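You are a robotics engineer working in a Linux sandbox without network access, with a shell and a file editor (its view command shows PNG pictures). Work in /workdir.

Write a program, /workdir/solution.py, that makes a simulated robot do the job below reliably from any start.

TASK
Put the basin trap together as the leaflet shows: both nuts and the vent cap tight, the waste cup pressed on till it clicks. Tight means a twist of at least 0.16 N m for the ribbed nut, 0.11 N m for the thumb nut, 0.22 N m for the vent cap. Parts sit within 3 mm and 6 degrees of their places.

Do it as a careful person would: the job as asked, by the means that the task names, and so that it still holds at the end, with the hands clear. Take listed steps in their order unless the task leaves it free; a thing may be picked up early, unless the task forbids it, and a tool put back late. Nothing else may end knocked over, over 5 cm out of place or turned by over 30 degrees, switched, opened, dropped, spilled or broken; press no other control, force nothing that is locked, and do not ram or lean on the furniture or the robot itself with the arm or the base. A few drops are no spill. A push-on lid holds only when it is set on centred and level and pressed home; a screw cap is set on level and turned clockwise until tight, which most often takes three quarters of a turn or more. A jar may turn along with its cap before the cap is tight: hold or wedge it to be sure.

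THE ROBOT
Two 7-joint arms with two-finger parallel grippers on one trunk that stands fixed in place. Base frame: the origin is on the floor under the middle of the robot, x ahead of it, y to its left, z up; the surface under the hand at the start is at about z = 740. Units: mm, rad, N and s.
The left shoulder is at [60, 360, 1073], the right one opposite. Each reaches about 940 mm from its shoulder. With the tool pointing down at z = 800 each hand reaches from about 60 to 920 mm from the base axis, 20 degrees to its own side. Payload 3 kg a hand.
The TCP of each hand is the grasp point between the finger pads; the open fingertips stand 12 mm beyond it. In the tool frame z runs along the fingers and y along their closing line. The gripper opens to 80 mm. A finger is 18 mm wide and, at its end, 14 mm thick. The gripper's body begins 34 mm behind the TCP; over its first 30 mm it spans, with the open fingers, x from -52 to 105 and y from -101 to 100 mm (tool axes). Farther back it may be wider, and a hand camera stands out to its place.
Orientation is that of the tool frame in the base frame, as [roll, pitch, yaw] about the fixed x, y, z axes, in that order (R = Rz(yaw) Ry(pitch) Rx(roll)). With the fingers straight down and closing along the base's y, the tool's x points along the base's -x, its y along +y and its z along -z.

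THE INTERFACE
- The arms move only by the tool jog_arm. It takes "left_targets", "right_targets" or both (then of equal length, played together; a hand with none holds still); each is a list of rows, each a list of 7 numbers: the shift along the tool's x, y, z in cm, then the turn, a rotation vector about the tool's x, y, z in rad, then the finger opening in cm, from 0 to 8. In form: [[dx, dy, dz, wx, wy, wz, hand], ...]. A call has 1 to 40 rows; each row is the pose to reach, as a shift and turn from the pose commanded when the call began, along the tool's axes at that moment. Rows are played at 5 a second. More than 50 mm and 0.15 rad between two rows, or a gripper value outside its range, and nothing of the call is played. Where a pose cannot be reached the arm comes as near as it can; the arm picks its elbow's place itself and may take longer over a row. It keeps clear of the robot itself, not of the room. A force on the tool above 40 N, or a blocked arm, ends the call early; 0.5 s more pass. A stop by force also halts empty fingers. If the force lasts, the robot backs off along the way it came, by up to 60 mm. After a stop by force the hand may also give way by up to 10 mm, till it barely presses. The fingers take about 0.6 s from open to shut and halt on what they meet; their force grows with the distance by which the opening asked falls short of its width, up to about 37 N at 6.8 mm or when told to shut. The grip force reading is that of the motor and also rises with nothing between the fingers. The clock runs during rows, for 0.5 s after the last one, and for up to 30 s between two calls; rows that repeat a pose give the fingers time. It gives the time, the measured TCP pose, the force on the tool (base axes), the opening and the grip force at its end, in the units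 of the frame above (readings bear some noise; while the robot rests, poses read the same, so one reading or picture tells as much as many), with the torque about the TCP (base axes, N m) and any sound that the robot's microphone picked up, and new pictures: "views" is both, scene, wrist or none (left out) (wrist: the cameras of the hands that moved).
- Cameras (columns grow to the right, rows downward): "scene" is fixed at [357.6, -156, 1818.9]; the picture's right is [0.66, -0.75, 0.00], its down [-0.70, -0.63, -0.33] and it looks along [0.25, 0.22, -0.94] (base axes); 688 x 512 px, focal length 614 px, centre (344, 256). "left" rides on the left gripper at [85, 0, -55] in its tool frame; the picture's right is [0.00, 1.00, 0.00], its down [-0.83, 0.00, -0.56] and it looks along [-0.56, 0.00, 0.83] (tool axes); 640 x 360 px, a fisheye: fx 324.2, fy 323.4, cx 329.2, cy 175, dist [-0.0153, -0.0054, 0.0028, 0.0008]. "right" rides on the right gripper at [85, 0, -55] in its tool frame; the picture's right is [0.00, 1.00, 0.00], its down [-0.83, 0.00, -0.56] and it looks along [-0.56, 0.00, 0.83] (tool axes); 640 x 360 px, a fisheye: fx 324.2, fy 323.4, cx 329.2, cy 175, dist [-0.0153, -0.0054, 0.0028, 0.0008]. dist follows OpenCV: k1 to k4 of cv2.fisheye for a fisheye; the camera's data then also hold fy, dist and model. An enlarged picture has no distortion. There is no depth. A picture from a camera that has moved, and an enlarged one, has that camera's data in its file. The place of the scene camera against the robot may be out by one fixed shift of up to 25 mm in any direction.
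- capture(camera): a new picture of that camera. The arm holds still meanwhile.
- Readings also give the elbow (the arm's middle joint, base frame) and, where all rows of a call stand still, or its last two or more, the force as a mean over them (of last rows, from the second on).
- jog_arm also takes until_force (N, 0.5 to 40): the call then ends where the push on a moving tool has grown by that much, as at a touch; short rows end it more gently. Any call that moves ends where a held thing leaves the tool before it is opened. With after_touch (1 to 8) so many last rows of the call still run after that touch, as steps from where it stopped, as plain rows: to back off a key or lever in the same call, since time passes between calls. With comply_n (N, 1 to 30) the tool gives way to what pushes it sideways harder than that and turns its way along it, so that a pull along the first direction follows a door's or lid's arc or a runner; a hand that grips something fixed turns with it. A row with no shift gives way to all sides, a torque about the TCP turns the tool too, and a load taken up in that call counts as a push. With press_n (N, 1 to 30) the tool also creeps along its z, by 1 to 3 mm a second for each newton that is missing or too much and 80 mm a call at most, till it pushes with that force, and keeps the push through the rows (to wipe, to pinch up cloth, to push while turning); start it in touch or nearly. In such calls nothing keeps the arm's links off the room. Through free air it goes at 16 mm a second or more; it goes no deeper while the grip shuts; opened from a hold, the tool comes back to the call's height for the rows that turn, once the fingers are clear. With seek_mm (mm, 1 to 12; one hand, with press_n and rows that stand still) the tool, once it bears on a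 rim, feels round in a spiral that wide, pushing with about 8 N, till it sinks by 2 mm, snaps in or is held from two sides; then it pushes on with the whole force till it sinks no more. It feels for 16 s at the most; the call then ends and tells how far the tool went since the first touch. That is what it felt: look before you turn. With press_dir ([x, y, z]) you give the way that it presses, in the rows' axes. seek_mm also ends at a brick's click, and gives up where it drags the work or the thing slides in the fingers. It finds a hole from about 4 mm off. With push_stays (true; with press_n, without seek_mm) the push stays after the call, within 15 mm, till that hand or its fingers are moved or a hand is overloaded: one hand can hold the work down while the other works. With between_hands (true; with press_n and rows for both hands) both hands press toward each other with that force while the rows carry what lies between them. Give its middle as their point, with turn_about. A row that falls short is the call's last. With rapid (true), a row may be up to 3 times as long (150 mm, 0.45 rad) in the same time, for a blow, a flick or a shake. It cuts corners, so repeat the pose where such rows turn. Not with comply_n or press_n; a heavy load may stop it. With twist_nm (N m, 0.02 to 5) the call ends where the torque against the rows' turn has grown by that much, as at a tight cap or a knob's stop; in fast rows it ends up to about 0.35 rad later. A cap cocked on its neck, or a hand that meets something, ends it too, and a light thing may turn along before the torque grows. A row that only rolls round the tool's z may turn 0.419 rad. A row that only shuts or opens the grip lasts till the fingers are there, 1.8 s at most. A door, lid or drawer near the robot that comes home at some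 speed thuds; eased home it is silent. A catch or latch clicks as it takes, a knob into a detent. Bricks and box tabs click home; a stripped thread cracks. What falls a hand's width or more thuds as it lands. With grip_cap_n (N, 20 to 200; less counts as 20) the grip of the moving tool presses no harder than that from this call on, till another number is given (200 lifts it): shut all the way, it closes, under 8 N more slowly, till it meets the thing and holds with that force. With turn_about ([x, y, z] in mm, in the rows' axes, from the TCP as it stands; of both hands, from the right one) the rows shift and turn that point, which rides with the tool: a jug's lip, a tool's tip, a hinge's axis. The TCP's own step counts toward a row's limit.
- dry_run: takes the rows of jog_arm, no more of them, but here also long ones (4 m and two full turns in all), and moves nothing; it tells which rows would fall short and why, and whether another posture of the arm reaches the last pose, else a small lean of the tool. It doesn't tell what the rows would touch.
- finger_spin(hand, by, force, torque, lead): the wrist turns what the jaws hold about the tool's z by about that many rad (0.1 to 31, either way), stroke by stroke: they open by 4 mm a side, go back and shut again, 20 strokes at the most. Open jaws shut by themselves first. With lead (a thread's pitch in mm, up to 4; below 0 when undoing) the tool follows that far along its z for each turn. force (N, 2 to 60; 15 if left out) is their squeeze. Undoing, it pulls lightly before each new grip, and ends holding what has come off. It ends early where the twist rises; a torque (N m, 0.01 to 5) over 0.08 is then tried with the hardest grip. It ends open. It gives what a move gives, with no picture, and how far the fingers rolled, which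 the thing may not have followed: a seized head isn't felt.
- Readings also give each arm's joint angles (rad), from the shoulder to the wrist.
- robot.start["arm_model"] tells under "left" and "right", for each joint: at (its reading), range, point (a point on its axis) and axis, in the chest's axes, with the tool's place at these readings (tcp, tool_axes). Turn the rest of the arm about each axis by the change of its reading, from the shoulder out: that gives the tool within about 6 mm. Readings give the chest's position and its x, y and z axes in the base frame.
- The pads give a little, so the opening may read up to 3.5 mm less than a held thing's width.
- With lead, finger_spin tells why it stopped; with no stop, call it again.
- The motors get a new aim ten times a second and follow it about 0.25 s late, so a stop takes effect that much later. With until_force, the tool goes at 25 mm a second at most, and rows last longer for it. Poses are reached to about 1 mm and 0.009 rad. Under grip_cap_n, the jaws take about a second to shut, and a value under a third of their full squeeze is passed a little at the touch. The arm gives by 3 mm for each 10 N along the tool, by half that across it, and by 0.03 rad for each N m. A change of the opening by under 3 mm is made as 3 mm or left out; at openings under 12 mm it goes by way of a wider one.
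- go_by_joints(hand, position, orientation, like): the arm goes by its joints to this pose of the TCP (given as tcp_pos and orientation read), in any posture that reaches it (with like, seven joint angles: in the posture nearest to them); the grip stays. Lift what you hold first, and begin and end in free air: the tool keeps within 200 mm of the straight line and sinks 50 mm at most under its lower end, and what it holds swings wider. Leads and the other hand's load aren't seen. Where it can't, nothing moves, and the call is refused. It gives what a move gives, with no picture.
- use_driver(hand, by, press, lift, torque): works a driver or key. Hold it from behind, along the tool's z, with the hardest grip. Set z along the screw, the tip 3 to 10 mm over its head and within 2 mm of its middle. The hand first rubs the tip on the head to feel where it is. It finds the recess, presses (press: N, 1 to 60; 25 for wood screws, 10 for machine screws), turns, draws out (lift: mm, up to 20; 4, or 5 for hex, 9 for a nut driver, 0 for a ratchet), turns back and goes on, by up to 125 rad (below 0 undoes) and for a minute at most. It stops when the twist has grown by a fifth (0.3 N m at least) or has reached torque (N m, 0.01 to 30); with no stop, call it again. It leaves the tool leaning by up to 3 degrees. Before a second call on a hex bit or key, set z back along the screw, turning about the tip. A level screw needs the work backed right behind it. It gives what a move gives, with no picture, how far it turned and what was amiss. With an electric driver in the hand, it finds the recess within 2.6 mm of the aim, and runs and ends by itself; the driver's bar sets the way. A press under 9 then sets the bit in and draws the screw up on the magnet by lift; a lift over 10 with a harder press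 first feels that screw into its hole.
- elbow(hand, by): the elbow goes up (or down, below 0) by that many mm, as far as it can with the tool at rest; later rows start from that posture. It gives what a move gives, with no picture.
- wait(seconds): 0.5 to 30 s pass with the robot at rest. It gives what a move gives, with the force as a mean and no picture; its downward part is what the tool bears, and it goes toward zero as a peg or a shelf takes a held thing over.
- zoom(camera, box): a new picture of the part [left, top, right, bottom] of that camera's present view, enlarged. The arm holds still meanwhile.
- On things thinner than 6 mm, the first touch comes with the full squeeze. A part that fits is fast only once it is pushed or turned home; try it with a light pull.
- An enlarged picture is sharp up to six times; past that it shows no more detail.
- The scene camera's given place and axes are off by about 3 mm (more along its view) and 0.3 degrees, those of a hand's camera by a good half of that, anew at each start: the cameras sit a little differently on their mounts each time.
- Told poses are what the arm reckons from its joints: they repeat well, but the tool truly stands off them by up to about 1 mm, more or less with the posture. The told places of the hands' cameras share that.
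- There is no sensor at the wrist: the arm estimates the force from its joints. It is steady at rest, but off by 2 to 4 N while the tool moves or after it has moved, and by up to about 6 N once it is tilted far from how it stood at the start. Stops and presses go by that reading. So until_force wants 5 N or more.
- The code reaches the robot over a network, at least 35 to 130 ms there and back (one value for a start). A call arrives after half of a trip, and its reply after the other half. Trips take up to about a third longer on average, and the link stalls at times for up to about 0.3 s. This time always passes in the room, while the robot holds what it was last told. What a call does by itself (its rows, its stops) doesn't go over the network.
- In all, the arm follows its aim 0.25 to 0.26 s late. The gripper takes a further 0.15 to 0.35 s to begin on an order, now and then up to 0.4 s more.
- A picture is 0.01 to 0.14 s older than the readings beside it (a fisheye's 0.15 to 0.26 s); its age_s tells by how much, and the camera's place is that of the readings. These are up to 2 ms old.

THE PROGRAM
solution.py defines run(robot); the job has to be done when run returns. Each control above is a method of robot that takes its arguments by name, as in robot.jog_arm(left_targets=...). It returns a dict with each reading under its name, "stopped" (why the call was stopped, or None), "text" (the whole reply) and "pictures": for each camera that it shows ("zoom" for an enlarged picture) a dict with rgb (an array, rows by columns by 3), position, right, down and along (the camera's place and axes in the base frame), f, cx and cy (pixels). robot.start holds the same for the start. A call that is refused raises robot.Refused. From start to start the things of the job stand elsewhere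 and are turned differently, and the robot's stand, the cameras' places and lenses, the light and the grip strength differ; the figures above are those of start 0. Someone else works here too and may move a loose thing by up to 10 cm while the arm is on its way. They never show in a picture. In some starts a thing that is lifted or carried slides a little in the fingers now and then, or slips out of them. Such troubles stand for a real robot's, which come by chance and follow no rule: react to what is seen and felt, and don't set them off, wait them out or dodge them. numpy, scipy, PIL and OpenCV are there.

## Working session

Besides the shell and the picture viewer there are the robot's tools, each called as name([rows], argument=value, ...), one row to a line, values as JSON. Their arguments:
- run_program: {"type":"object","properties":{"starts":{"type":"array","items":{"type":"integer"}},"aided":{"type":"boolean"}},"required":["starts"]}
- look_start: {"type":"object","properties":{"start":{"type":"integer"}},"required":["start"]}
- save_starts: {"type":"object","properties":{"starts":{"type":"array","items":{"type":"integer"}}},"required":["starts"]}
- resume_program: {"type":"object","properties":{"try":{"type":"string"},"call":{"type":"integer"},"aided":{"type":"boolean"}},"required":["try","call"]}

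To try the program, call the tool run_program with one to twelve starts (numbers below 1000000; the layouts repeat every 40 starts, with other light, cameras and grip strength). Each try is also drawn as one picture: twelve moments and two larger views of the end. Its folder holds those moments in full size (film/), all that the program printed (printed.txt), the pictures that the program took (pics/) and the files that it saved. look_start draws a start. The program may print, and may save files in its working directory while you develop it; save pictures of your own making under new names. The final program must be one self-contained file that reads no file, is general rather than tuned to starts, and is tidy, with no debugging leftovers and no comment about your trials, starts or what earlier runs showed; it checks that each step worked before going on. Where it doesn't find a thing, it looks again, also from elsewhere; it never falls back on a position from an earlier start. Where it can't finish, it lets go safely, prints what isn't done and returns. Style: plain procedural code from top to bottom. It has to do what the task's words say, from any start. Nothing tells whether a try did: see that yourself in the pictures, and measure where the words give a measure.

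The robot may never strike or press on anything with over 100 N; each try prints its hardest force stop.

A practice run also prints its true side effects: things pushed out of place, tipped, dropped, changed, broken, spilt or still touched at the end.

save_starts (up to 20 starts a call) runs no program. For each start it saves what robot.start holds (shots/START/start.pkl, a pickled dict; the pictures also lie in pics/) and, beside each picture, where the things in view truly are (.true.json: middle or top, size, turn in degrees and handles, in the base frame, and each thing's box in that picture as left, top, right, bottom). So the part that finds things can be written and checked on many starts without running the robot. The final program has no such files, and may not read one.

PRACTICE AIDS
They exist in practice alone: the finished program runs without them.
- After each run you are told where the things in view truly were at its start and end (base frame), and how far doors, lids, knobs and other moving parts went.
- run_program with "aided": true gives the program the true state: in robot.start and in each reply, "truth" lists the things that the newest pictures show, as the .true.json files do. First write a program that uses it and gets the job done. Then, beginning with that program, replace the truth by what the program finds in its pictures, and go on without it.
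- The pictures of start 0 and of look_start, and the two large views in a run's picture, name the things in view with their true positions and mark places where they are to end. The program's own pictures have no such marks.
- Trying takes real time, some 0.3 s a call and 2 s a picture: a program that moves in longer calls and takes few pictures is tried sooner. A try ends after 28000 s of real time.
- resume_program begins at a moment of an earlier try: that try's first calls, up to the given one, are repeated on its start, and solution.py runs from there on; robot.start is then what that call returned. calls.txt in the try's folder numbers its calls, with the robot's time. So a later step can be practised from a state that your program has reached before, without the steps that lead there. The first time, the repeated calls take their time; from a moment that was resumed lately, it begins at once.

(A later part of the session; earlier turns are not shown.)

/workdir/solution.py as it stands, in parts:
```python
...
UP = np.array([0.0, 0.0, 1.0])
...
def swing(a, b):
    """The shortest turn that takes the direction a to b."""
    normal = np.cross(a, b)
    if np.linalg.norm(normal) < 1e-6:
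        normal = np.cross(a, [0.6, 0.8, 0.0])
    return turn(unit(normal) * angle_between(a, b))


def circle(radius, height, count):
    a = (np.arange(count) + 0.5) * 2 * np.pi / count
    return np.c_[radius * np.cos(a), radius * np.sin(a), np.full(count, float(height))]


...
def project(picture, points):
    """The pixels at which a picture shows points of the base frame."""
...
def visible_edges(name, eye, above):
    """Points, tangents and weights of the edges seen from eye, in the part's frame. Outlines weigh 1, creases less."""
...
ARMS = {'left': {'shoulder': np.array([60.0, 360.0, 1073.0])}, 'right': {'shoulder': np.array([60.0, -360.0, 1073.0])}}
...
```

```bash
cd /workdir; cat > dev/log.py <<'E'


# ---- development only
import pickle as _pk, time as _tm, sys as _sys, traceback as _tb
np.set_printoptions(suppress=True,linewidth=250,precision=2)
_N={'inlet pipe':'pipe','blue washer':'washer','red ring':'ring','valve seat':'seat','valve float':'float','black gasket':'gasket','strainer':'strainer','drain cover':'cover','ribbed nut':'nut','vent cap':'cap','waste cup':'cup','thumb nut':'thumb'}
_T={}; _c=[0,0,0.0]; _f=open('log.txt','w')
def _log(*a): print('[%d t%.0f]'%(_c[0],_c[2]),*a,file=_f); _f.flush()
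def _who():
    fr=_sys._getframe(2); n=[]
    while fr and len(n)<2:
        x=fr.f_code.co_name
        if x not in('follow','move','pass_over','close_up','measure','call','<lambda>','fit_part','wrapped'): n.append(x)
        fr=fr.f_back
    return '<'.join(n)
class _Spy:
    def __init__(s,r): s.r=r; s.start=r.start; s.Refused=r.Refused
    def __getattr__(s,name):
        fn=getattr(s.r,name)
        def call(**k):
            try: r=fn(**k)
            except s.r.Refused as e: _log(name,'REFUSED',e); raise
            _c[0]+=1; _c[2]=r.get('time_s',_c[2])
            for t in r.get('truth',[]) or []:
                if t['name'] in _N: _T[_N[t['name']]]=(_c[0],t)
            if name in('zoom','capture'): return r
            h=k.get('hand') or ('left' if 'left_targets' in k else 'right')
            extra=[l[:160] for l in r['text'].split('\n') if not l.startswith(('left_','right_','chest','time_s','left joints','right joints','truth'))]
            extra=['TOUCH' if 'changed by as much' in e else e for e in extra]
            opts={a:b for a,b in k.items() if a in('until_force','by','lead','torque','press_n')}
            if extra or opts or name!='jog_arm' or 'travel' not in _who():
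                _log(_who(),name if name!='jog_arm' else '',h[0],np.array(r[h+'_tcp_pos']),'w',r[h+'_width'],'F',np.array(r[h+'_ft_force']),opts or '',extra or '')
            return r
        return call
def overlay(pic,name,foot,axis,above=-12,stack=(),text=''):
    im=pic['rgb'].copy(); Fm=swing(UP,axis)
    if 'hidden' in pic: im[pic['hidden']>0]=im[pic['hidden']>0]//2+np.uint8([60,0,0])
    P,T,W=visible_edges(name,(pic['position']-foot)@Fm,above,stack)
    for (u,v),w in zip(project(pic,foot+P@Fm.T),W):
        if abs(u)<5000 and abs(v)<5000: cv2.circle(im,(int(round(u)),int(round(v))),2,(255,0,255) if w==1 else (0,255,255),-1)
    cv2.putText(im,text,(5,30),0,1,(255,255,0),2)
    return im
_fit=fit_part
def fit_part(picture,name,foot,axis=UP,sideways=6.0,**k):
    f,a,q=_fit(picture,name,foot,axis,sideways,**k); _c[1]+=1; who=_who().split('<')[0]
    cv2.imwrite('fit_%03d_%s.jpg'%(_c[1],name),overlay(picture,name,f,a,k.get('above',-12),k.get('stack',()),'%d %s %s %.2f'%(_c[1],name,who,q))[...,::-1],[1,80])
    p=dict(picture); p['rgb']=cv2.imencode('.jpg',p['rgb'],[1,97,cv2.IMWRITE_JPEG_SAMPLING_FACTOR,cv2.IMWRITE_JPEG_SAMPLING_FACTOR_444])[1]; p['hidden']=cv2.imencode('.png',p['hidden'])[1]
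    _pk.dump(dict(pic=p,name=name,foot=foot,axis=axis,sideways=sideways,k=k,out=(f,a,q),who=who),open('fit_%03d_%s.pkl'%(_c[1],name),'wb'))
    h=min(ARMS,key=lambda h:np.linalg.norm(ARMS[h]['at']-picture['position'])); R=ARMS[h]['axes']
    tr=_T.get(name); tr=' true %s tilt %s'%(tr[1]['centre'],tr[1]['tilt']) if tr and tr[0]==_c[0] else ''
    _log('  FIT',_c[1],who,name,f,'d(tool)',np.round((f-foot)@R,1),'tilt',np.round(np.degrees(a@R)[:2],1),'%.2f'%q,tr)
    return f,a,q
_as_view=as_view; _v=[0]
def as_view(picture,at,axes,width):
    _v[0]+=1; p=dict(picture,rgb=cv2.imencode('.png',picture['rgb'])[1]); _pk.dump((p,at,axes,width),open('view_%03d.pkl'%_v[0],'wb'))
    cv2.imwrite('view_%03d.jpg'%_v[0],picture['rgb'][...,::-1]); return _as_view(picture,at,axes,width)
def _state(): return _pk.dumps(dict(ARMS=ARMS,FIXTURES=FIXTURES,PARTS=PARTS,LAST_SEEN=LAST_SEEN,MOUNTED=MOUNTED,BARE=np.packbits(BARE)))
def _wrap(name,after=None):
    fn=globals()[name]
    def wrapped(*a,**k):
        tag=' '.join(x for x in a if isinstance(x,str)); _log('==',name,tag)
        if name in('mount','screw_thumb_nut'): open('state_%d.pkl'%_c[0],'wb').write(_state())
        try: r=fn(*a,**k)
        except Trouble as t: _log('!! TROUBLE in',name,t); raise
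        if after: _log('  ->',after(r,*a))
        return r
    globals()[name]=wrapped
_wrap('mount'); _wrap('bring',lambda r,*a:r); _wrap('search'); _wrap('screw_thumb_nut')
_wrap('calibrate',lambda r,robot,h:ARMS[h]['lens_shift'])
_wrap('survey',lambda r,*a:{n:(p[0][:2].round().tolist(),round(float(p[1]),2)) for n,p in FIXTURES.items()})
_wrap('find_parts',lambda r,*a:' '.join('%s%s%.2f%s'%(n,v[0].round().astype(int).tolist(),v[2],'' if v[1][2]>.99 else ' axis %s'%v[1]) for n,v in r.items()))
_run=run
def run(robot):
    t=_tm.time()
    try: _run(_Spy(robot))
    except Exception: _log(_tb.format_exc()); raise
    _log('END mounted',len(MOUNTED),'real %.0f s cpu %.0f s'%(_tm.time()-t,_tm.process_time()))
E
cat > dev/mk.sh <<'E'
#!/bin/bash
# dev build: src + logging (+ extra file given as argument); 'final' = src only
cd /workdir
if [ "$1" = final ]; then cat src/*.py > solution.py; else cat src/*.py $1 dev/log.py > solution.py; fi
python3 -m py_compile solution.py && python3 -m pyflakes solution.py 2>/dev/null
E
dev/mk.sh; wc -l src/*
```

```text
  136 src/10_shapes.py
  145 src/20_fit.py
  163 src/30_motion.py
  185 src/40_survey.py
  152 src/50_reach.py
  129 src/60_look.py
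  167 src/70_take.py
  230 src/80_mount.py
 1307 total
```

run_program(starts=[17], aided=true)

```text
start 17: the program ran to its end; ended at 792 s after 377 calls; force stops 0; side effects: none; picture: runs/023_start17/film.png
truly, at the start (base frame, mm): inlet pipe middle [410.0, 467.0, 782.0], turned 15.0 degrees; blue washer middle [750.0, 165.0, 761.0], turned -88.0 degrees; red ring middle [742.0, 404.0, 759.0], turned -88.0 degrees; valve seat middle [662.0, -302.0, 752.0], turned -114.0 degrees; valve float middle [415.0, 73.0, 756.0], turned -162.0 degrees; black gasket middle [747.0, 242.0, 760.0], turned -88.0 degrees; strainer middle [744.0, 327.0, 762.0], turned -88.0 degrees; drain cover middle [495.0, -287.0, 751.0], turned -97.0 degrees; ribbed nut middle [453.0, 258.0, 753.0], turned 11.0 degrees; vent cap middle [419.0, -397.0, 761.0], turned 156.0 degrees; waste cup middle [596.0, 223.0, 774.0], turned 79.0 degrees; thumb nut middle [625.0, -226.0, 746.0], turned 91.0 degrees; ribbed board middle [746.0, 282.0, 748.0], turned -88.0 degrees
truly, at the end (base frame, mm): inlet pipe middle [590.0, 15.0, 877.0], turned -116.0 degrees; red ring middle [591.0, -75.0, 870.0], turned -127.0 degrees; black gasket middle [747.0, 242.0, 760.0], turned -88.0 degrees; strainer middle [745.0, 327.0, 762.0], turned -88.0 degrees; drain cover middle [495.0, -287.0, 751.0], turned -97.0 degrees; ribbed nut middle [590.0, 15.0, 864.0], turned -1.0 degrees; vent cap middle [590.0, -75.0, 894.0], turned -168.0 degrees; waste cup middle [596.0, 223.0, 774.0], turned 79.0 degrees; thumb nut middle [625.0, -226.0, 746.0], turned 91.0 degrees
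Trying again: the vent cap is not where it was.
Trying again: the vent cap is not to be seen.
Trying again: the vent cap is not to be seen.
Trying again: the vent cap is not to be seen.
Trying again: the vent cap is not to be seen.
Giving up: the vent cap could not be mounted. Not mounted: vent cap, waste cup, black gasket, strainer, thumb nut, drain cover
```

```bash
cd /workdir; cut -c1-220 runs/023_start17/log.txt | head -230
```

```text
[0 t0] == survey 
[32 t51] == find_parts 
[32 t51]   -> pipe[411, 467, 740]0.61 washer[750, 164, 757]0.56 nut[453, 259, 740]0.59 ring[743, 402, 757]0.58 seat[663, -302, 740]0.63 float[415, 74, 740]0.68 cap[419, -398, 740]0.74 cup[597, 223, 740]0.68 gasket[747, 2
[32 t51]   -> {'trap': ([588.0, -28.0], 0.0), 'board': ([741.0, 281.0], 0.03), 'leaflet': ([840.0, -142.0], 0.21)}
[32 t51] == calibrate left
[37 t65]   FIT 1 calibrate inlet [591.59  13.04 861.35] d(tool) [-2.1 -4.9  3.7] tilt [ 0.2 -0.4] 0.90 
[40 t70]   FIT 2 calibrate inlet [589.25  12.09 861.51] d(tool) [-5.1  0.2  3.5] tilt [0. 0.] 0.91 
[43 t75]   FIT 3 calibrate inlet [588.59  14.17 861.74] d(tool) [0.4 2.9 3.3] tilt [ 0.  -0.1] 0.95 
[43 t75]   -> [ 1.3   0.91 -3.47]
[43 t75] == calibrate right
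[51 t90]   FIT 4 calibrate vent [593.35 -73.84 889.72] d(tool) [ 5.4  0.  -4.7] tilt [-0.3  0.1] 0.99 
[54 t95]   FIT 5 calibrate vent [590.28 -78.04 889.95] d(tool) [ 4.2 -3.6 -4.9] tilt [ 0.3 -0.1] 0.98 
[57 t100]   FIT 6 calibrate vent [586.49 -74.6  889.76] d(tool) [ 0.7 -2.1 -4.8] tilt [0.1 0.2] 0.97 
[57 t100]   -> [-3.2   1.32  4.81]
[63 t114]   FIT 7 measure_necks inlet [589.94  13.32 865.24] d(tool) [-4.   1.1 -0.2] tilt [ 0. -0.] 0.89 
[67 t118]   FIT 8 measure_necks vent [590.06 -76.94 885.94] d(tool) [-4.1  1.7 -0.9] tilt [-0.1  0.2] 0.97 
[67 t118] == mount pipe
[70 t126]   FIT 9 take pipe [410.8  465.44 739.38] d(tool) [-0.6 -1.5  0.6] tilt [0.  0.3] 0.99  true [410.0, 467.0, 782.0] tilt 0
[71 t128] take<fetch  l [411.1 465.1 845.8] w 46.0 F [-0.4 -2.   2.3]  
[72 t130] take<fetch  l [410.6 465.5 813.3] w 46.0 F [ 0.6 -2.1  1.3] {'until_force': 8} 
[73 t132] take<fetch  l [410.5 465.2 814.8] w 31.2 F [-1.1 -0.6  1.6]  
[74 t133] take<fetch  l [411.5 465.2 839.2] w 31.2 F [-1.5 -0.6 -0.4]  
[78 t140]   FIT 10 check_load pipe [588.95  12.67 904.89] d(tool) [-0.4 -0.1  0. ] tilt [ 0.1 -0.2] 0.84  true [589.0, 15.0, 948.0] tilt 0
[79 t140]   FIT 11 set_on inlet [590.13  13.33 866.  ] d(tool) [-0.   0.2 -1. ] tilt [0. 0.] 0.85 
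[80 t142] set_on<mount  l [590.1  14.3 942.7] w 31.2 F [ 0.6 -1.5  2.8]  
[81 t145] set_on<mount  l [589.2  12.6 909.4] w 31.2 F [-0.3 -0.8  4. ] {'until_force': 6} ['TOUCH']
[82 t148] let_go<mount  l [589.2  12.7 909.4] w 44.1 F [-0.4 -0.8  3.6]  
[83 t149] let_go<mount  l [589.2  13.  944.5] w 44.1 F [-1.7 -1.4 -0.3]  
[87 t153]   FIT 12 in_place pipe [589.21  12.94 834.9 ] d(tool) [-0.2 -0.8 -0.4] tilt [ 0.1 -0. ] 0.90  true [589.0, 15.0, 877.0] tilt 0
[87 t153] == mount washer
[90 t158]   FIT 13 take washer [750.43 162.29 756.93] d(tool) [-1.7 -0.4  0.1] tilt [-0.1  0.1] 0.99  true [750.0, 165.0, 761.0] tilt 0
[91 t160] take<fetch  l [765.6 170.9 785.3] w 15.2 F [-1.5 -0.3  1.1]  
[92 t162] take<fetch  l [765.5 171.  769.5] w 15.2 F [-0.9 -1.7  1.7] {'until_force': 5} ['TOUCH']
[93 t163] take<fetch  l [765.2 171.  770.6] w 15.2 F [-0.7 -1.6  1.1]  
[94 t165] take<fetch  l [766.3 170.5 771.7] w 5.3 F [-2.  -1.8  0.8]  
[95 t166] take<fetch  l [765.9 170.5 795.7] w 5.3 F [-0.3 -1.6  0.6]  
[99 t171]   FIT 14 check_load washer [590.07   9.81 959.81] d(tool) [-2.6  0.7 -0.1] tilt [-0.   0.4] 1.00  true [590.0, 12.0, 964.0] tilt 1
[100 t171]   FIT 15 set_on pipe [589.27  13.01 834.85] d(tool) [ 0.3  0.1 -0.4] tilt [ 0.  -0.3] 0.95  true [589.0, 15.0, 877.0] tilt 0
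[101 t174] set_on<mount  l [606.7  18.8 937.1] w 5.3 F [ 0.5 -1.6  1.5]  
[102 t175] set_on<mount  l [605.7  18.7 932.6] w 5.3 F [-0.7 -2.4  2.4] {'until_force': 6} ['TOUCH']
[103 t177] let_go<mount  l [605.7  18.7 932.6] w 18.2 F [-0.7 -2.4  2.3]  
[104 t178] let_go<mount  l [605.7  18.4 967.4] w 18.2 F [-0.2 -0.7  0.8]  
[107 t182]   FIT 16 in_place washer [589.72  13.01 864.53] d(tool) [-0.3 -0.3  0.5] tilt [0.  0.1] 0.96  true [590.0, 15.0, 869.0] tilt 0
[107 t182] == mount nut
[111 t188]   FIT 17 take nut [452.89 256.15 740.05] d(tool) [-2.4 -1.5 -0. ] tilt [-0.1  0. ] 0.85  true [453.0, 258.0, 753.0] tilt 0
[112 t190] take<fetch  l [453.3 256.8 784.9] w 66.1 F [-1.4 -2.8  2.7]  
[113 t191] take<fetch  l [452.8 255.9 769.7] w 66.1 F [-1.2 -0.2  2.2] {'until_force': 8} 
[114 t193] take<fetch  l [453.3 256.1 769.9] w 50.5 F [-2.2 -0.5  2.7]  
[115 t195] take<fetch  l [452.3 256.5 793.6] w 50.5 F [-1.1 -2.  -1.9]  
[119 t200]   FIT 18 check_load nut [589.31  12.56 959.85] d(tool) [-0.9  0.4  0.5] tilt [0.7 0.6] 0.83  true [589.0, 15.0, 973.0] tilt 1
[120 t200]   FIT 19 set_on pipe [589.28  13.24 834.8 ] d(tool) [ 0.5  0.2 -0.3] tilt [-0.3 -0.2] 0.92  true [589.0, 15.0, 877.0] tilt 0
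[121 t203] set_on<mount  l [588.8  13.8 953.2] w 50.5 F [ 0.6 -2.1  2.3]  
[122 t207] set_on<mount  l [589.8  13.6 890.5] w 49.8 F [-0.2 -2.4  3.9] {'until_force': 6} 
[123 t224] screw_nut<mount finger_spin l [589.6  14.1 888.7] w 74.9 F [-1.  -1.7  1.6] {'by': 3, 'torque': 0.3, 'lead': 3} ['fingers rolled: 3.002', 'strokes: 3']
[124 t226] screw_nut<mount  l [589.9  13.9 889. ] w 65.7 F [-1.4 -1.1  1.8]  
[125 t228] screw_nut<mount  l [590.3  13.7 885.9] w 65.7 F [-0.9 -2.6  1. ] {'until_force': 5} ['TOUCH']
[126 t300] spin_tight<screw_nut finger_spin l [589.9  14.3 885.8] w 64.6 F [-0.3 -0.1  0.7] {'by': 20, 'torque': 0.3} ['fingers rolled: 15.9', 'strokes: 8', 'stopped: the twist at the wrist rose to the torque asked for']
[127 t303] let_go<mount  l [589.9  14.3 885.8] w 77.5 F [-0.4 -0.1  0.7]  
[128 t304] let_go<mount  l [589.4  14.3 920.6] w 77.5 F [ 0.2 -1.9 -0.3]  
[132 t308]   FIT 20 in_place nut [590.1   13.05 851.4 ] d(tool) [-0.3  0.1  0.1] tilt [ 0.6 -0.2] 0.83  true [590.0, 15.0, 864.0] tilt 0
[132 t308] == mount ring
[136 t316]   FIT 21 take ring [742.27 402.57 757.04] d(tool) [ 0.9 -0.  -0. ] tilt [-0.1 -0.2] 0.97  true [742.0, 404.0, 759.0] tilt 0
[137 t317] take<fetch  l [755.4 417.3 783.8] w 15.6 F [ 0.  -1.5  0.8]  
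[138 t319] take<fetch  l [755.8 418.4 769.4] w 15.6 F [ 1.  -1.4  1.7] {'until_force': 5} ['TOUCH']
[139 t320] take<fetch  l [755.1 417.5 770.4] w 15.6 F [-0.5 -1.5  0.6]  
[140 t323] take<fetch  l [755.7 417.  771.5] w 5.3 F [-0.5 -1.7  0.4]  
[141 t324] take<fetch  l [755.6 417.8 795.7] w 5.3 F [-0.6 -1.8 -0.9]  
[145 t331]   FIT 22 check_load ring [590.27 -79.01 925.51] d(tool) [-1.7  0.3 -0.1] tilt [-0.3  0.8] 0.99  true [590.0, -77.0, 928.0] tilt 1
[146 t331]   FIT 23 set_on vent [589.93 -76.86 885.84] d(tool) [ 0.1 -0.1 -0.8] tilt [0. 0.] 0.91 
[147 t334] set_on<mount  l [609.4 -73.8 902.1] w 5.3 F [-0.8 -1.6  0.3]  
[148 t335] set_on<mount  l [609.5 -74.1 898.4] w 5.3 F [-1.1 -2.1  3.1] {'until_force': 6} ['TOUCH']
[149 t337] let_go<mount  l [609.5 -74.1 898.4] w 17.5 F [-1.1 -2.2  3.1]  
[150 t338] let_go<mount  l [609.1 -73.4 933.7] w 17.5 F [-1.2 -2.1 -0.3]  
[153 t341]   FIT 24 in_place ring [590.74 -76.95 867.9 ] d(tool) [-0.1  0.7 -0.9] tilt [0.  0.2] 0.88  true [591.0, -75.0, 870.0] tilt 0
[153 t341] == mount seat
[159 t357]   FIT 25 take seat [ 661.22 -302.29  739.11] d(tool) [1.4 1.2 0.9] tilt [0.1 0. ] 0.97  true [662.0, -302.0, 752.0] tilt 0
[160 t359] take<fetch  r [ 660.9 -301.7  783.9] w 46.0 F [1.3 0.9 1.6]  
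[161 t360] take<fetch  r [ 661.5 -302.6  767.5] w 46.0 F [0.3 1.1 1.4] {'until_force': 8} 
[162 t362] take<fetch  r [ 661.6 -302.7  767.6] w 30.8 F [0.6 0.6 1.7]  
[163 t363] take<fetch  r [ 660.9 -301.9  793.5] w 30.8 F [ 2.3  1.2 -0.2]  
[167 t369]   FIT 26 check_load seat [590.38 -76.96 923.29] d(tool) [-0.6 -0.2  1.5] tilt [0.4 0.1] 0.92  true [591.0, -77.0, 936.0] tilt 0
[168 t369]   FIT 27 set_on vent [589.82 -74.43 884.59] d(tool) [-2.3  1.   0.4] tilt [-0.1 -0.1] 0.94 
[169 t371] set_on<mount  r [590.  -76.1 916.7] w 30.8 F [2.5 0.9 1. ]  
[170 t373] set_on<mount  r [589.7 -74.7 899.5] w 30.8 F [ 3.2 -0.2  3.8] {'until_force': 6} 
[171 t375] let_go<mount  r [589.8 -74.7 897.8] w 43.7 F [1.6 0.4 1.4]  
[172 t377] let_go<mount  r [589.6 -74.6 935.2] w 43.7 F [ 0.8  0.6 -1.4]  
[176 t380]   FIT 28 in_place seat [589.93 -74.51 871.3 ] d(tool) [-2.3  0.8 -0.6] tilt [-0.2 -0.3] 0.89  true [590.0, -74.0, 883.0] tilt 0
[176 t380] == mount float
[182 t393]   FIT 29 take float [415.11  71.24 740.55] d(tool) [-2.8 -0.2 -0.5] tilt [-0.5 -0.1] 0.99  true [415.0, 73.0, 756.0] tilt 0
[183 t395] take<fetch  l [415.2  71.2 793.3] w 38.0 F [-0.6 -1.6  1.4]  
[184 t397] take<fetch  l [415.2  71.4 774.1] w 25.8 F [-2.2 -1.   2.8] {'until_force': 8} 
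[185 t398] take<fetch  l [415.2  71.5 774.1] w 11.0 F [-2.  -1.4  3.3]  
[186 t400] take<fetch  l [414.9  71.2 800. ] w 11.0 F [-1.  -1.1 -0.8]  
[190 t405]   FIT 30 check_load float [591.32 -74.42 933.89] d(tool) [-0.4  0.3  0. ] tilt [-0.5  0.4] 1.00  true [591.0, -73.0, 950.0] tilt 1
[191 t405]   FIT 31 set_on seat [590.14 -75.45 873.21] d(tool) [-1.4 -0.1 -2.5] tilt [ 0.3 -0.1] 0.85  true [590.0, -74.0, 883.0] tilt 0
[192 t408] set_on<mount  l [590.1 -74.9 930.5] w 11.0 F [-1.1 -1.1  1.5]  
[193 t410] set_on<mount  l [589.9 -75.4 909. ] w 11.0 F [-0.7 -2.3  2.6] {'until_force': 6} ['TOUCH']
[194 t412] let_go<mount  l [589.9 -75.4 909. ] w 23.9 F [-0.8 -2.1  2.2]  
[195 t414] let_go<mount  l [589.6 -75.5 944.2] w 23.9 F [-0.5 -1.5 -0.8]  
[199 t417]   FIT 32 in_place float [589.77 -75.13 875.8 ] d(tool) [ 1.8 -0.1 -1.8] tilt [-0.7 -0.1] 0.97  true [590.0, -74.0, 891.0] tilt 0
[199 t417] == mount cap
[205 t431]   FIT 33 take cap [ 419.48 -396.61  738.5 ] d(tool) [-1.2  0.8  1.5] tilt [-0.1 -0.2] 0.99  true [419.0, -397.0, 761.0] tilt 0
[206 t432] take<fetch  r [ 419.7 -396.8  801.6] w 60.8 F [-0.3 -0.4  1.6]  
[207 t435] take<fetch  r [ 418.9 -396.4  773.9] w 60.8 F [ 0.  -1.   3.1] {'until_force': 8} 
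[208 t437] take<fetch  r [ 419.3 -397.1  773.9] w 46.0 F [-0.2 -0.6  2.4]  
[209 t438] take<fetch  r [ 420.2 -396.4  799.3] w 46.0 F [-0.1  0.   0.5]  
[213 t444]   FIT 34 check_load cap [590.09 -73.59 946.81] d(tool) [ 0.1 -0.   1.5] tilt [0.4 0.2] 0.99  true [590.0, -74.0, 969.0] tilt 0
[214 t444]   FIT 35 set_on seat [589.89 -74.57 871.88] d(tool) [ 0.6  0.1 -1.2] tilt [0.2 0.1] 0.90  true [590.0, -74.0, 883.0] tilt 0
[215 t447] set_on<mount  r [589.7 -75.1 945.6] w 46.0 F [1.8 0.3 2.5]  
[216 t449] set_on<mount  r [589.7 -74.9 916.7] w 45.6 F [-0.3  0.6  3.1] {'until_force': 6} 
[217 t517] spin_tight<mount finger_spin r [590.2 -75.2 908.8] w 69.5 F [-0.3  1.3  1.2] {'by': 20, 'torque': 0.36, 'lead': 3} ['fingers rolled: 17.802', 'strokes: 7']
[218 t542] spin_tight<mount finger_spin r [589.8 -74.7 908.8] w 68.4 F [ 0.9 -0.7  1.1] {'by': 20, 'torque': 0.36, 'lead': 3} ['fingers rolled: 0.716', 'strokes: 2', 'stopped: the twist at the wrist rose to the torque as
[219 t544] let_go<mount  r [589.9 -74.7 908.8] w 80.2 F [ 1.  -0.5  1.2]  
[220 t546] let_go<mount  r [589.9 -75.2 943.5] w 80.2 F [ 1.7 -0.4 -0.6]  
[223 t550]   FIT 36 in_place cap [590.19 -73.95 871.29] d(tool) [-2.9  0.7  1.7] tilt [ 0.1 -0.2] 0.99  true [590.0, -75.0, 894.0] tilt 0
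[226 t552]   FIT 37 in_place cap [590.09 -74.32 871.43] d(tool) [-2.5  0.7  1.6] tilt [ 0.1 -0.3] 0.99  true [590.0, -75.0, 894.0] tilt 0
[226 t552] !! TROUBLE in mount the vent cap is not where it was
[226 t552] == mount cap
[226 t552] == search cap
[236 t565] == find_parts 
[236 t565]   -> cup[596, 225, 740]0.86 gasket[749, 242, 757]0.51 strainer[746, 329, 757]0.83 thumb[625, -225, 740]0.94 cover[495, -285, 740]0.96
[264 t611] == find_parts 
[264 t611]   -> cup[597, 223, 740]0.90 gasket[749, 242, 757]0.61 strainer[746, 328, 757]0.89 thumb[625, -225, 740]0.96 cover[495, -286, 740]0.94
[264 t611] !! TROUBLE in search the vent cap is not to be seen
[264 t611] !! TROUBLE in mount the vent cap is not to be seen
[264 t611] == mount cap
[264 t611] == search cap
[273 t623] == find_parts 
[273 t623]   -> cup[597, 225, 740]0.86 gasket[749, 242, 757]0.53 strainer[746, 329, 757]0.83 thumb[625, -225, 740]0.93 cover[495, -286, 740]0.96
[301 t670] == find_parts 
[301 t670]   -> cup[597, 223, 740]0.90 gasket[749, 242, 757]0.61 strainer[746, 328, 757]0.88 thumb[625, -225, 740]0.94 cover[495, -286, 740]0.94
[301 t670] !! TROUBLE in search the vent cap is not to be seen
[301 t670] !! TROUBLE in mount the vent cap is not to be seen
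[301 t670] == mount cap
[301 t670] == search cap
[310 t681] == find_parts 
[310 t681]   -> cup[596, 225, 740]0.86 gasket[749, 242, 757]0.50 strainer[746, 329, 757]0.83 thumb[625, -225, 740]0.95 cover[495, -285, 740]0.96
[338 t728] == find_parts 
[338 t728]   -> cup[597, 223, 740]0.90 gasket[749, 242, 757]0.60 strainer[746, 327, 757]0.89 thumb[625, -225, 740]0.94 cover[497, -286, 740]0.93
[338 t728] !! TROUBLE in search the vent cap is not to be seen
[338 t728] !! TROUBLE in mount the vent cap is not to be seen
[338 t728] == mount cap
[338 t728] == search cap
[347 t739] == find_parts 
[347 t739]   -> cup[596, 225, 740]0.87 gasket[749, 242, 757]0.52 strainer[746, 329, 757]0.85 thumb[625, -225, 740]0.94 cover[495, -285, 740]0.96
[375 t786] == find_parts 
[375 t786]   -> cup[597, 223, 740]0.90 gasket[749, 242, 757]0.59 strainer[746, 327, 757]0.89 thumb[625, -225, 740]0.95 cover[495, -286, 740]0.94
[375 t786] !! TROUBLE in search the vent cap is not to be seen
[375 t786] !! TROUBLE in mount the vent cap is not to be seen
[376 t791] park<run  r [ 350.4 -430.3 1122.2] w 80.2 F [2.6 1.3 0.9]  
[377 t792] park<run  r [ 350.  -431.  1122.7] w 80.2 F [2.5 0.7 0.9]  
[377 t792] END mounted 6 real 740 s cpu 29 s
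```

View /workdir/runs/023_start17/film.png

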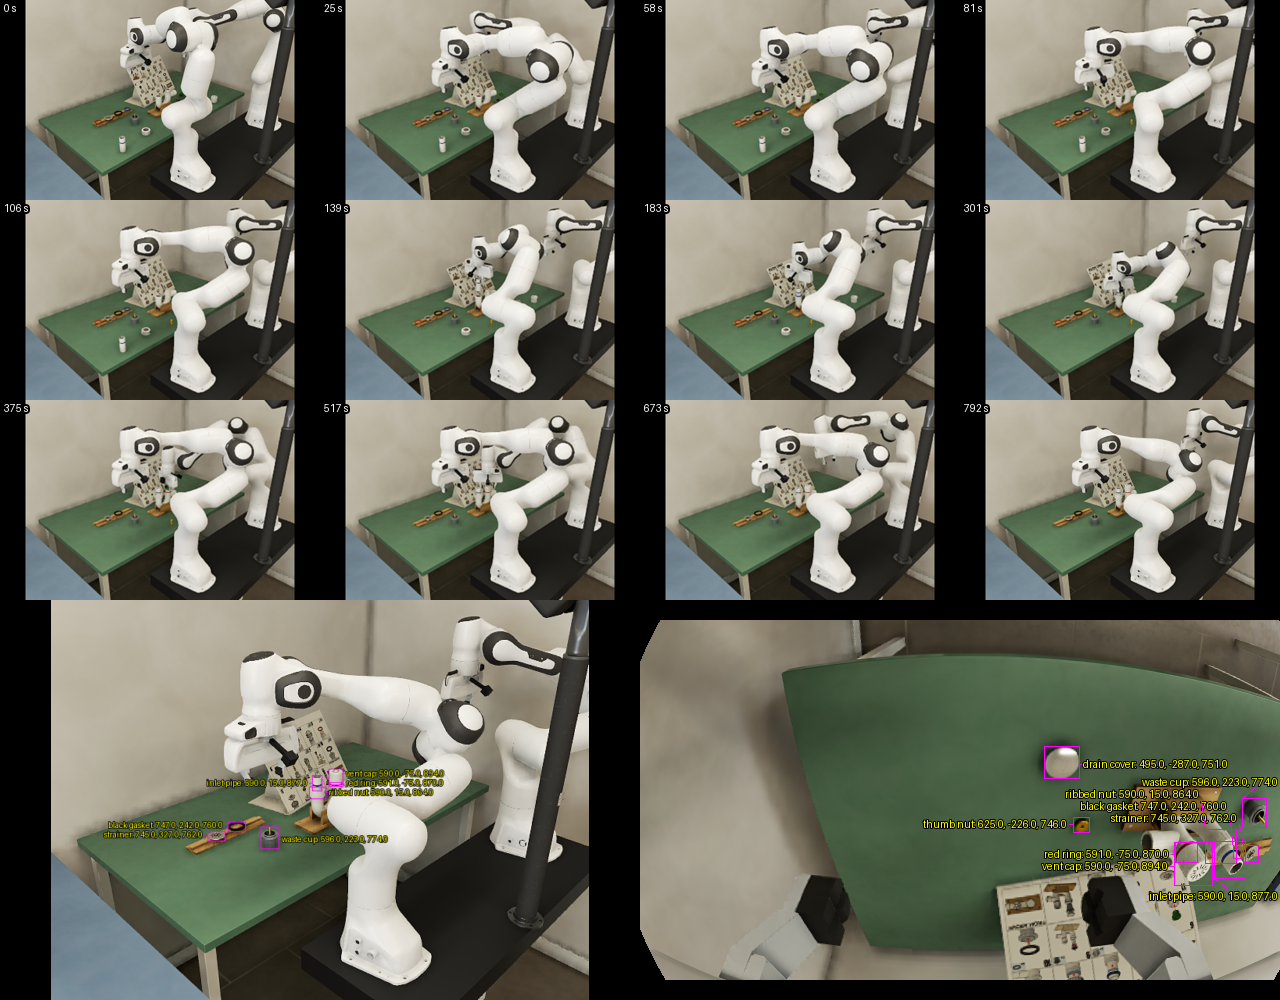

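```bash
cd /workdir; ls; ls src dev runs | head -80; wc -l src/*
```

```text
__pycache__
data
dev
pics
runs
shots
solution.py
src
start0
dev:
base0.py
cal.py
dbg.py
exp.py
log.py
mk.sh
sheet.py
t_col.py
t_fit.py
t_grip.py
t_hold.py
t_ortho.py
t_parts.py
t_sur.py
util.py

runs:
001_start0
003_start11
004_start11
005_start11
006_start11
007_start11
008_start11
009_start11
010_start11
011_start11
012_start11
013_start11
014_start11
015_start11
016_start11
017_start11
018_start11
019_start11
020_start11
021_start0
021_start1
021_start2
021_start3
021_start4
021_start5
021_start6
021_start7
021_start8
021_start9
022_start10
022_start11
022_start12
022_start13
022_start14
022_start15
022_start16
022_start17
022_start18
022_start19
023_start17

src:
10_shapes.py
20_fit.py
30_motion.py
40_survey.py
50_reach.py
60_look.py
70_take.py
80_mount.py
  136 src/10_shapes.py
  145 src/20_fit.py
  163 src/30_motion.py
  185 src/40_survey.py
  152 src/50_reach.py
  129 src/60_look.py
  167 src/70_take.py
  230 src/80_mount.py
 1307 total
```

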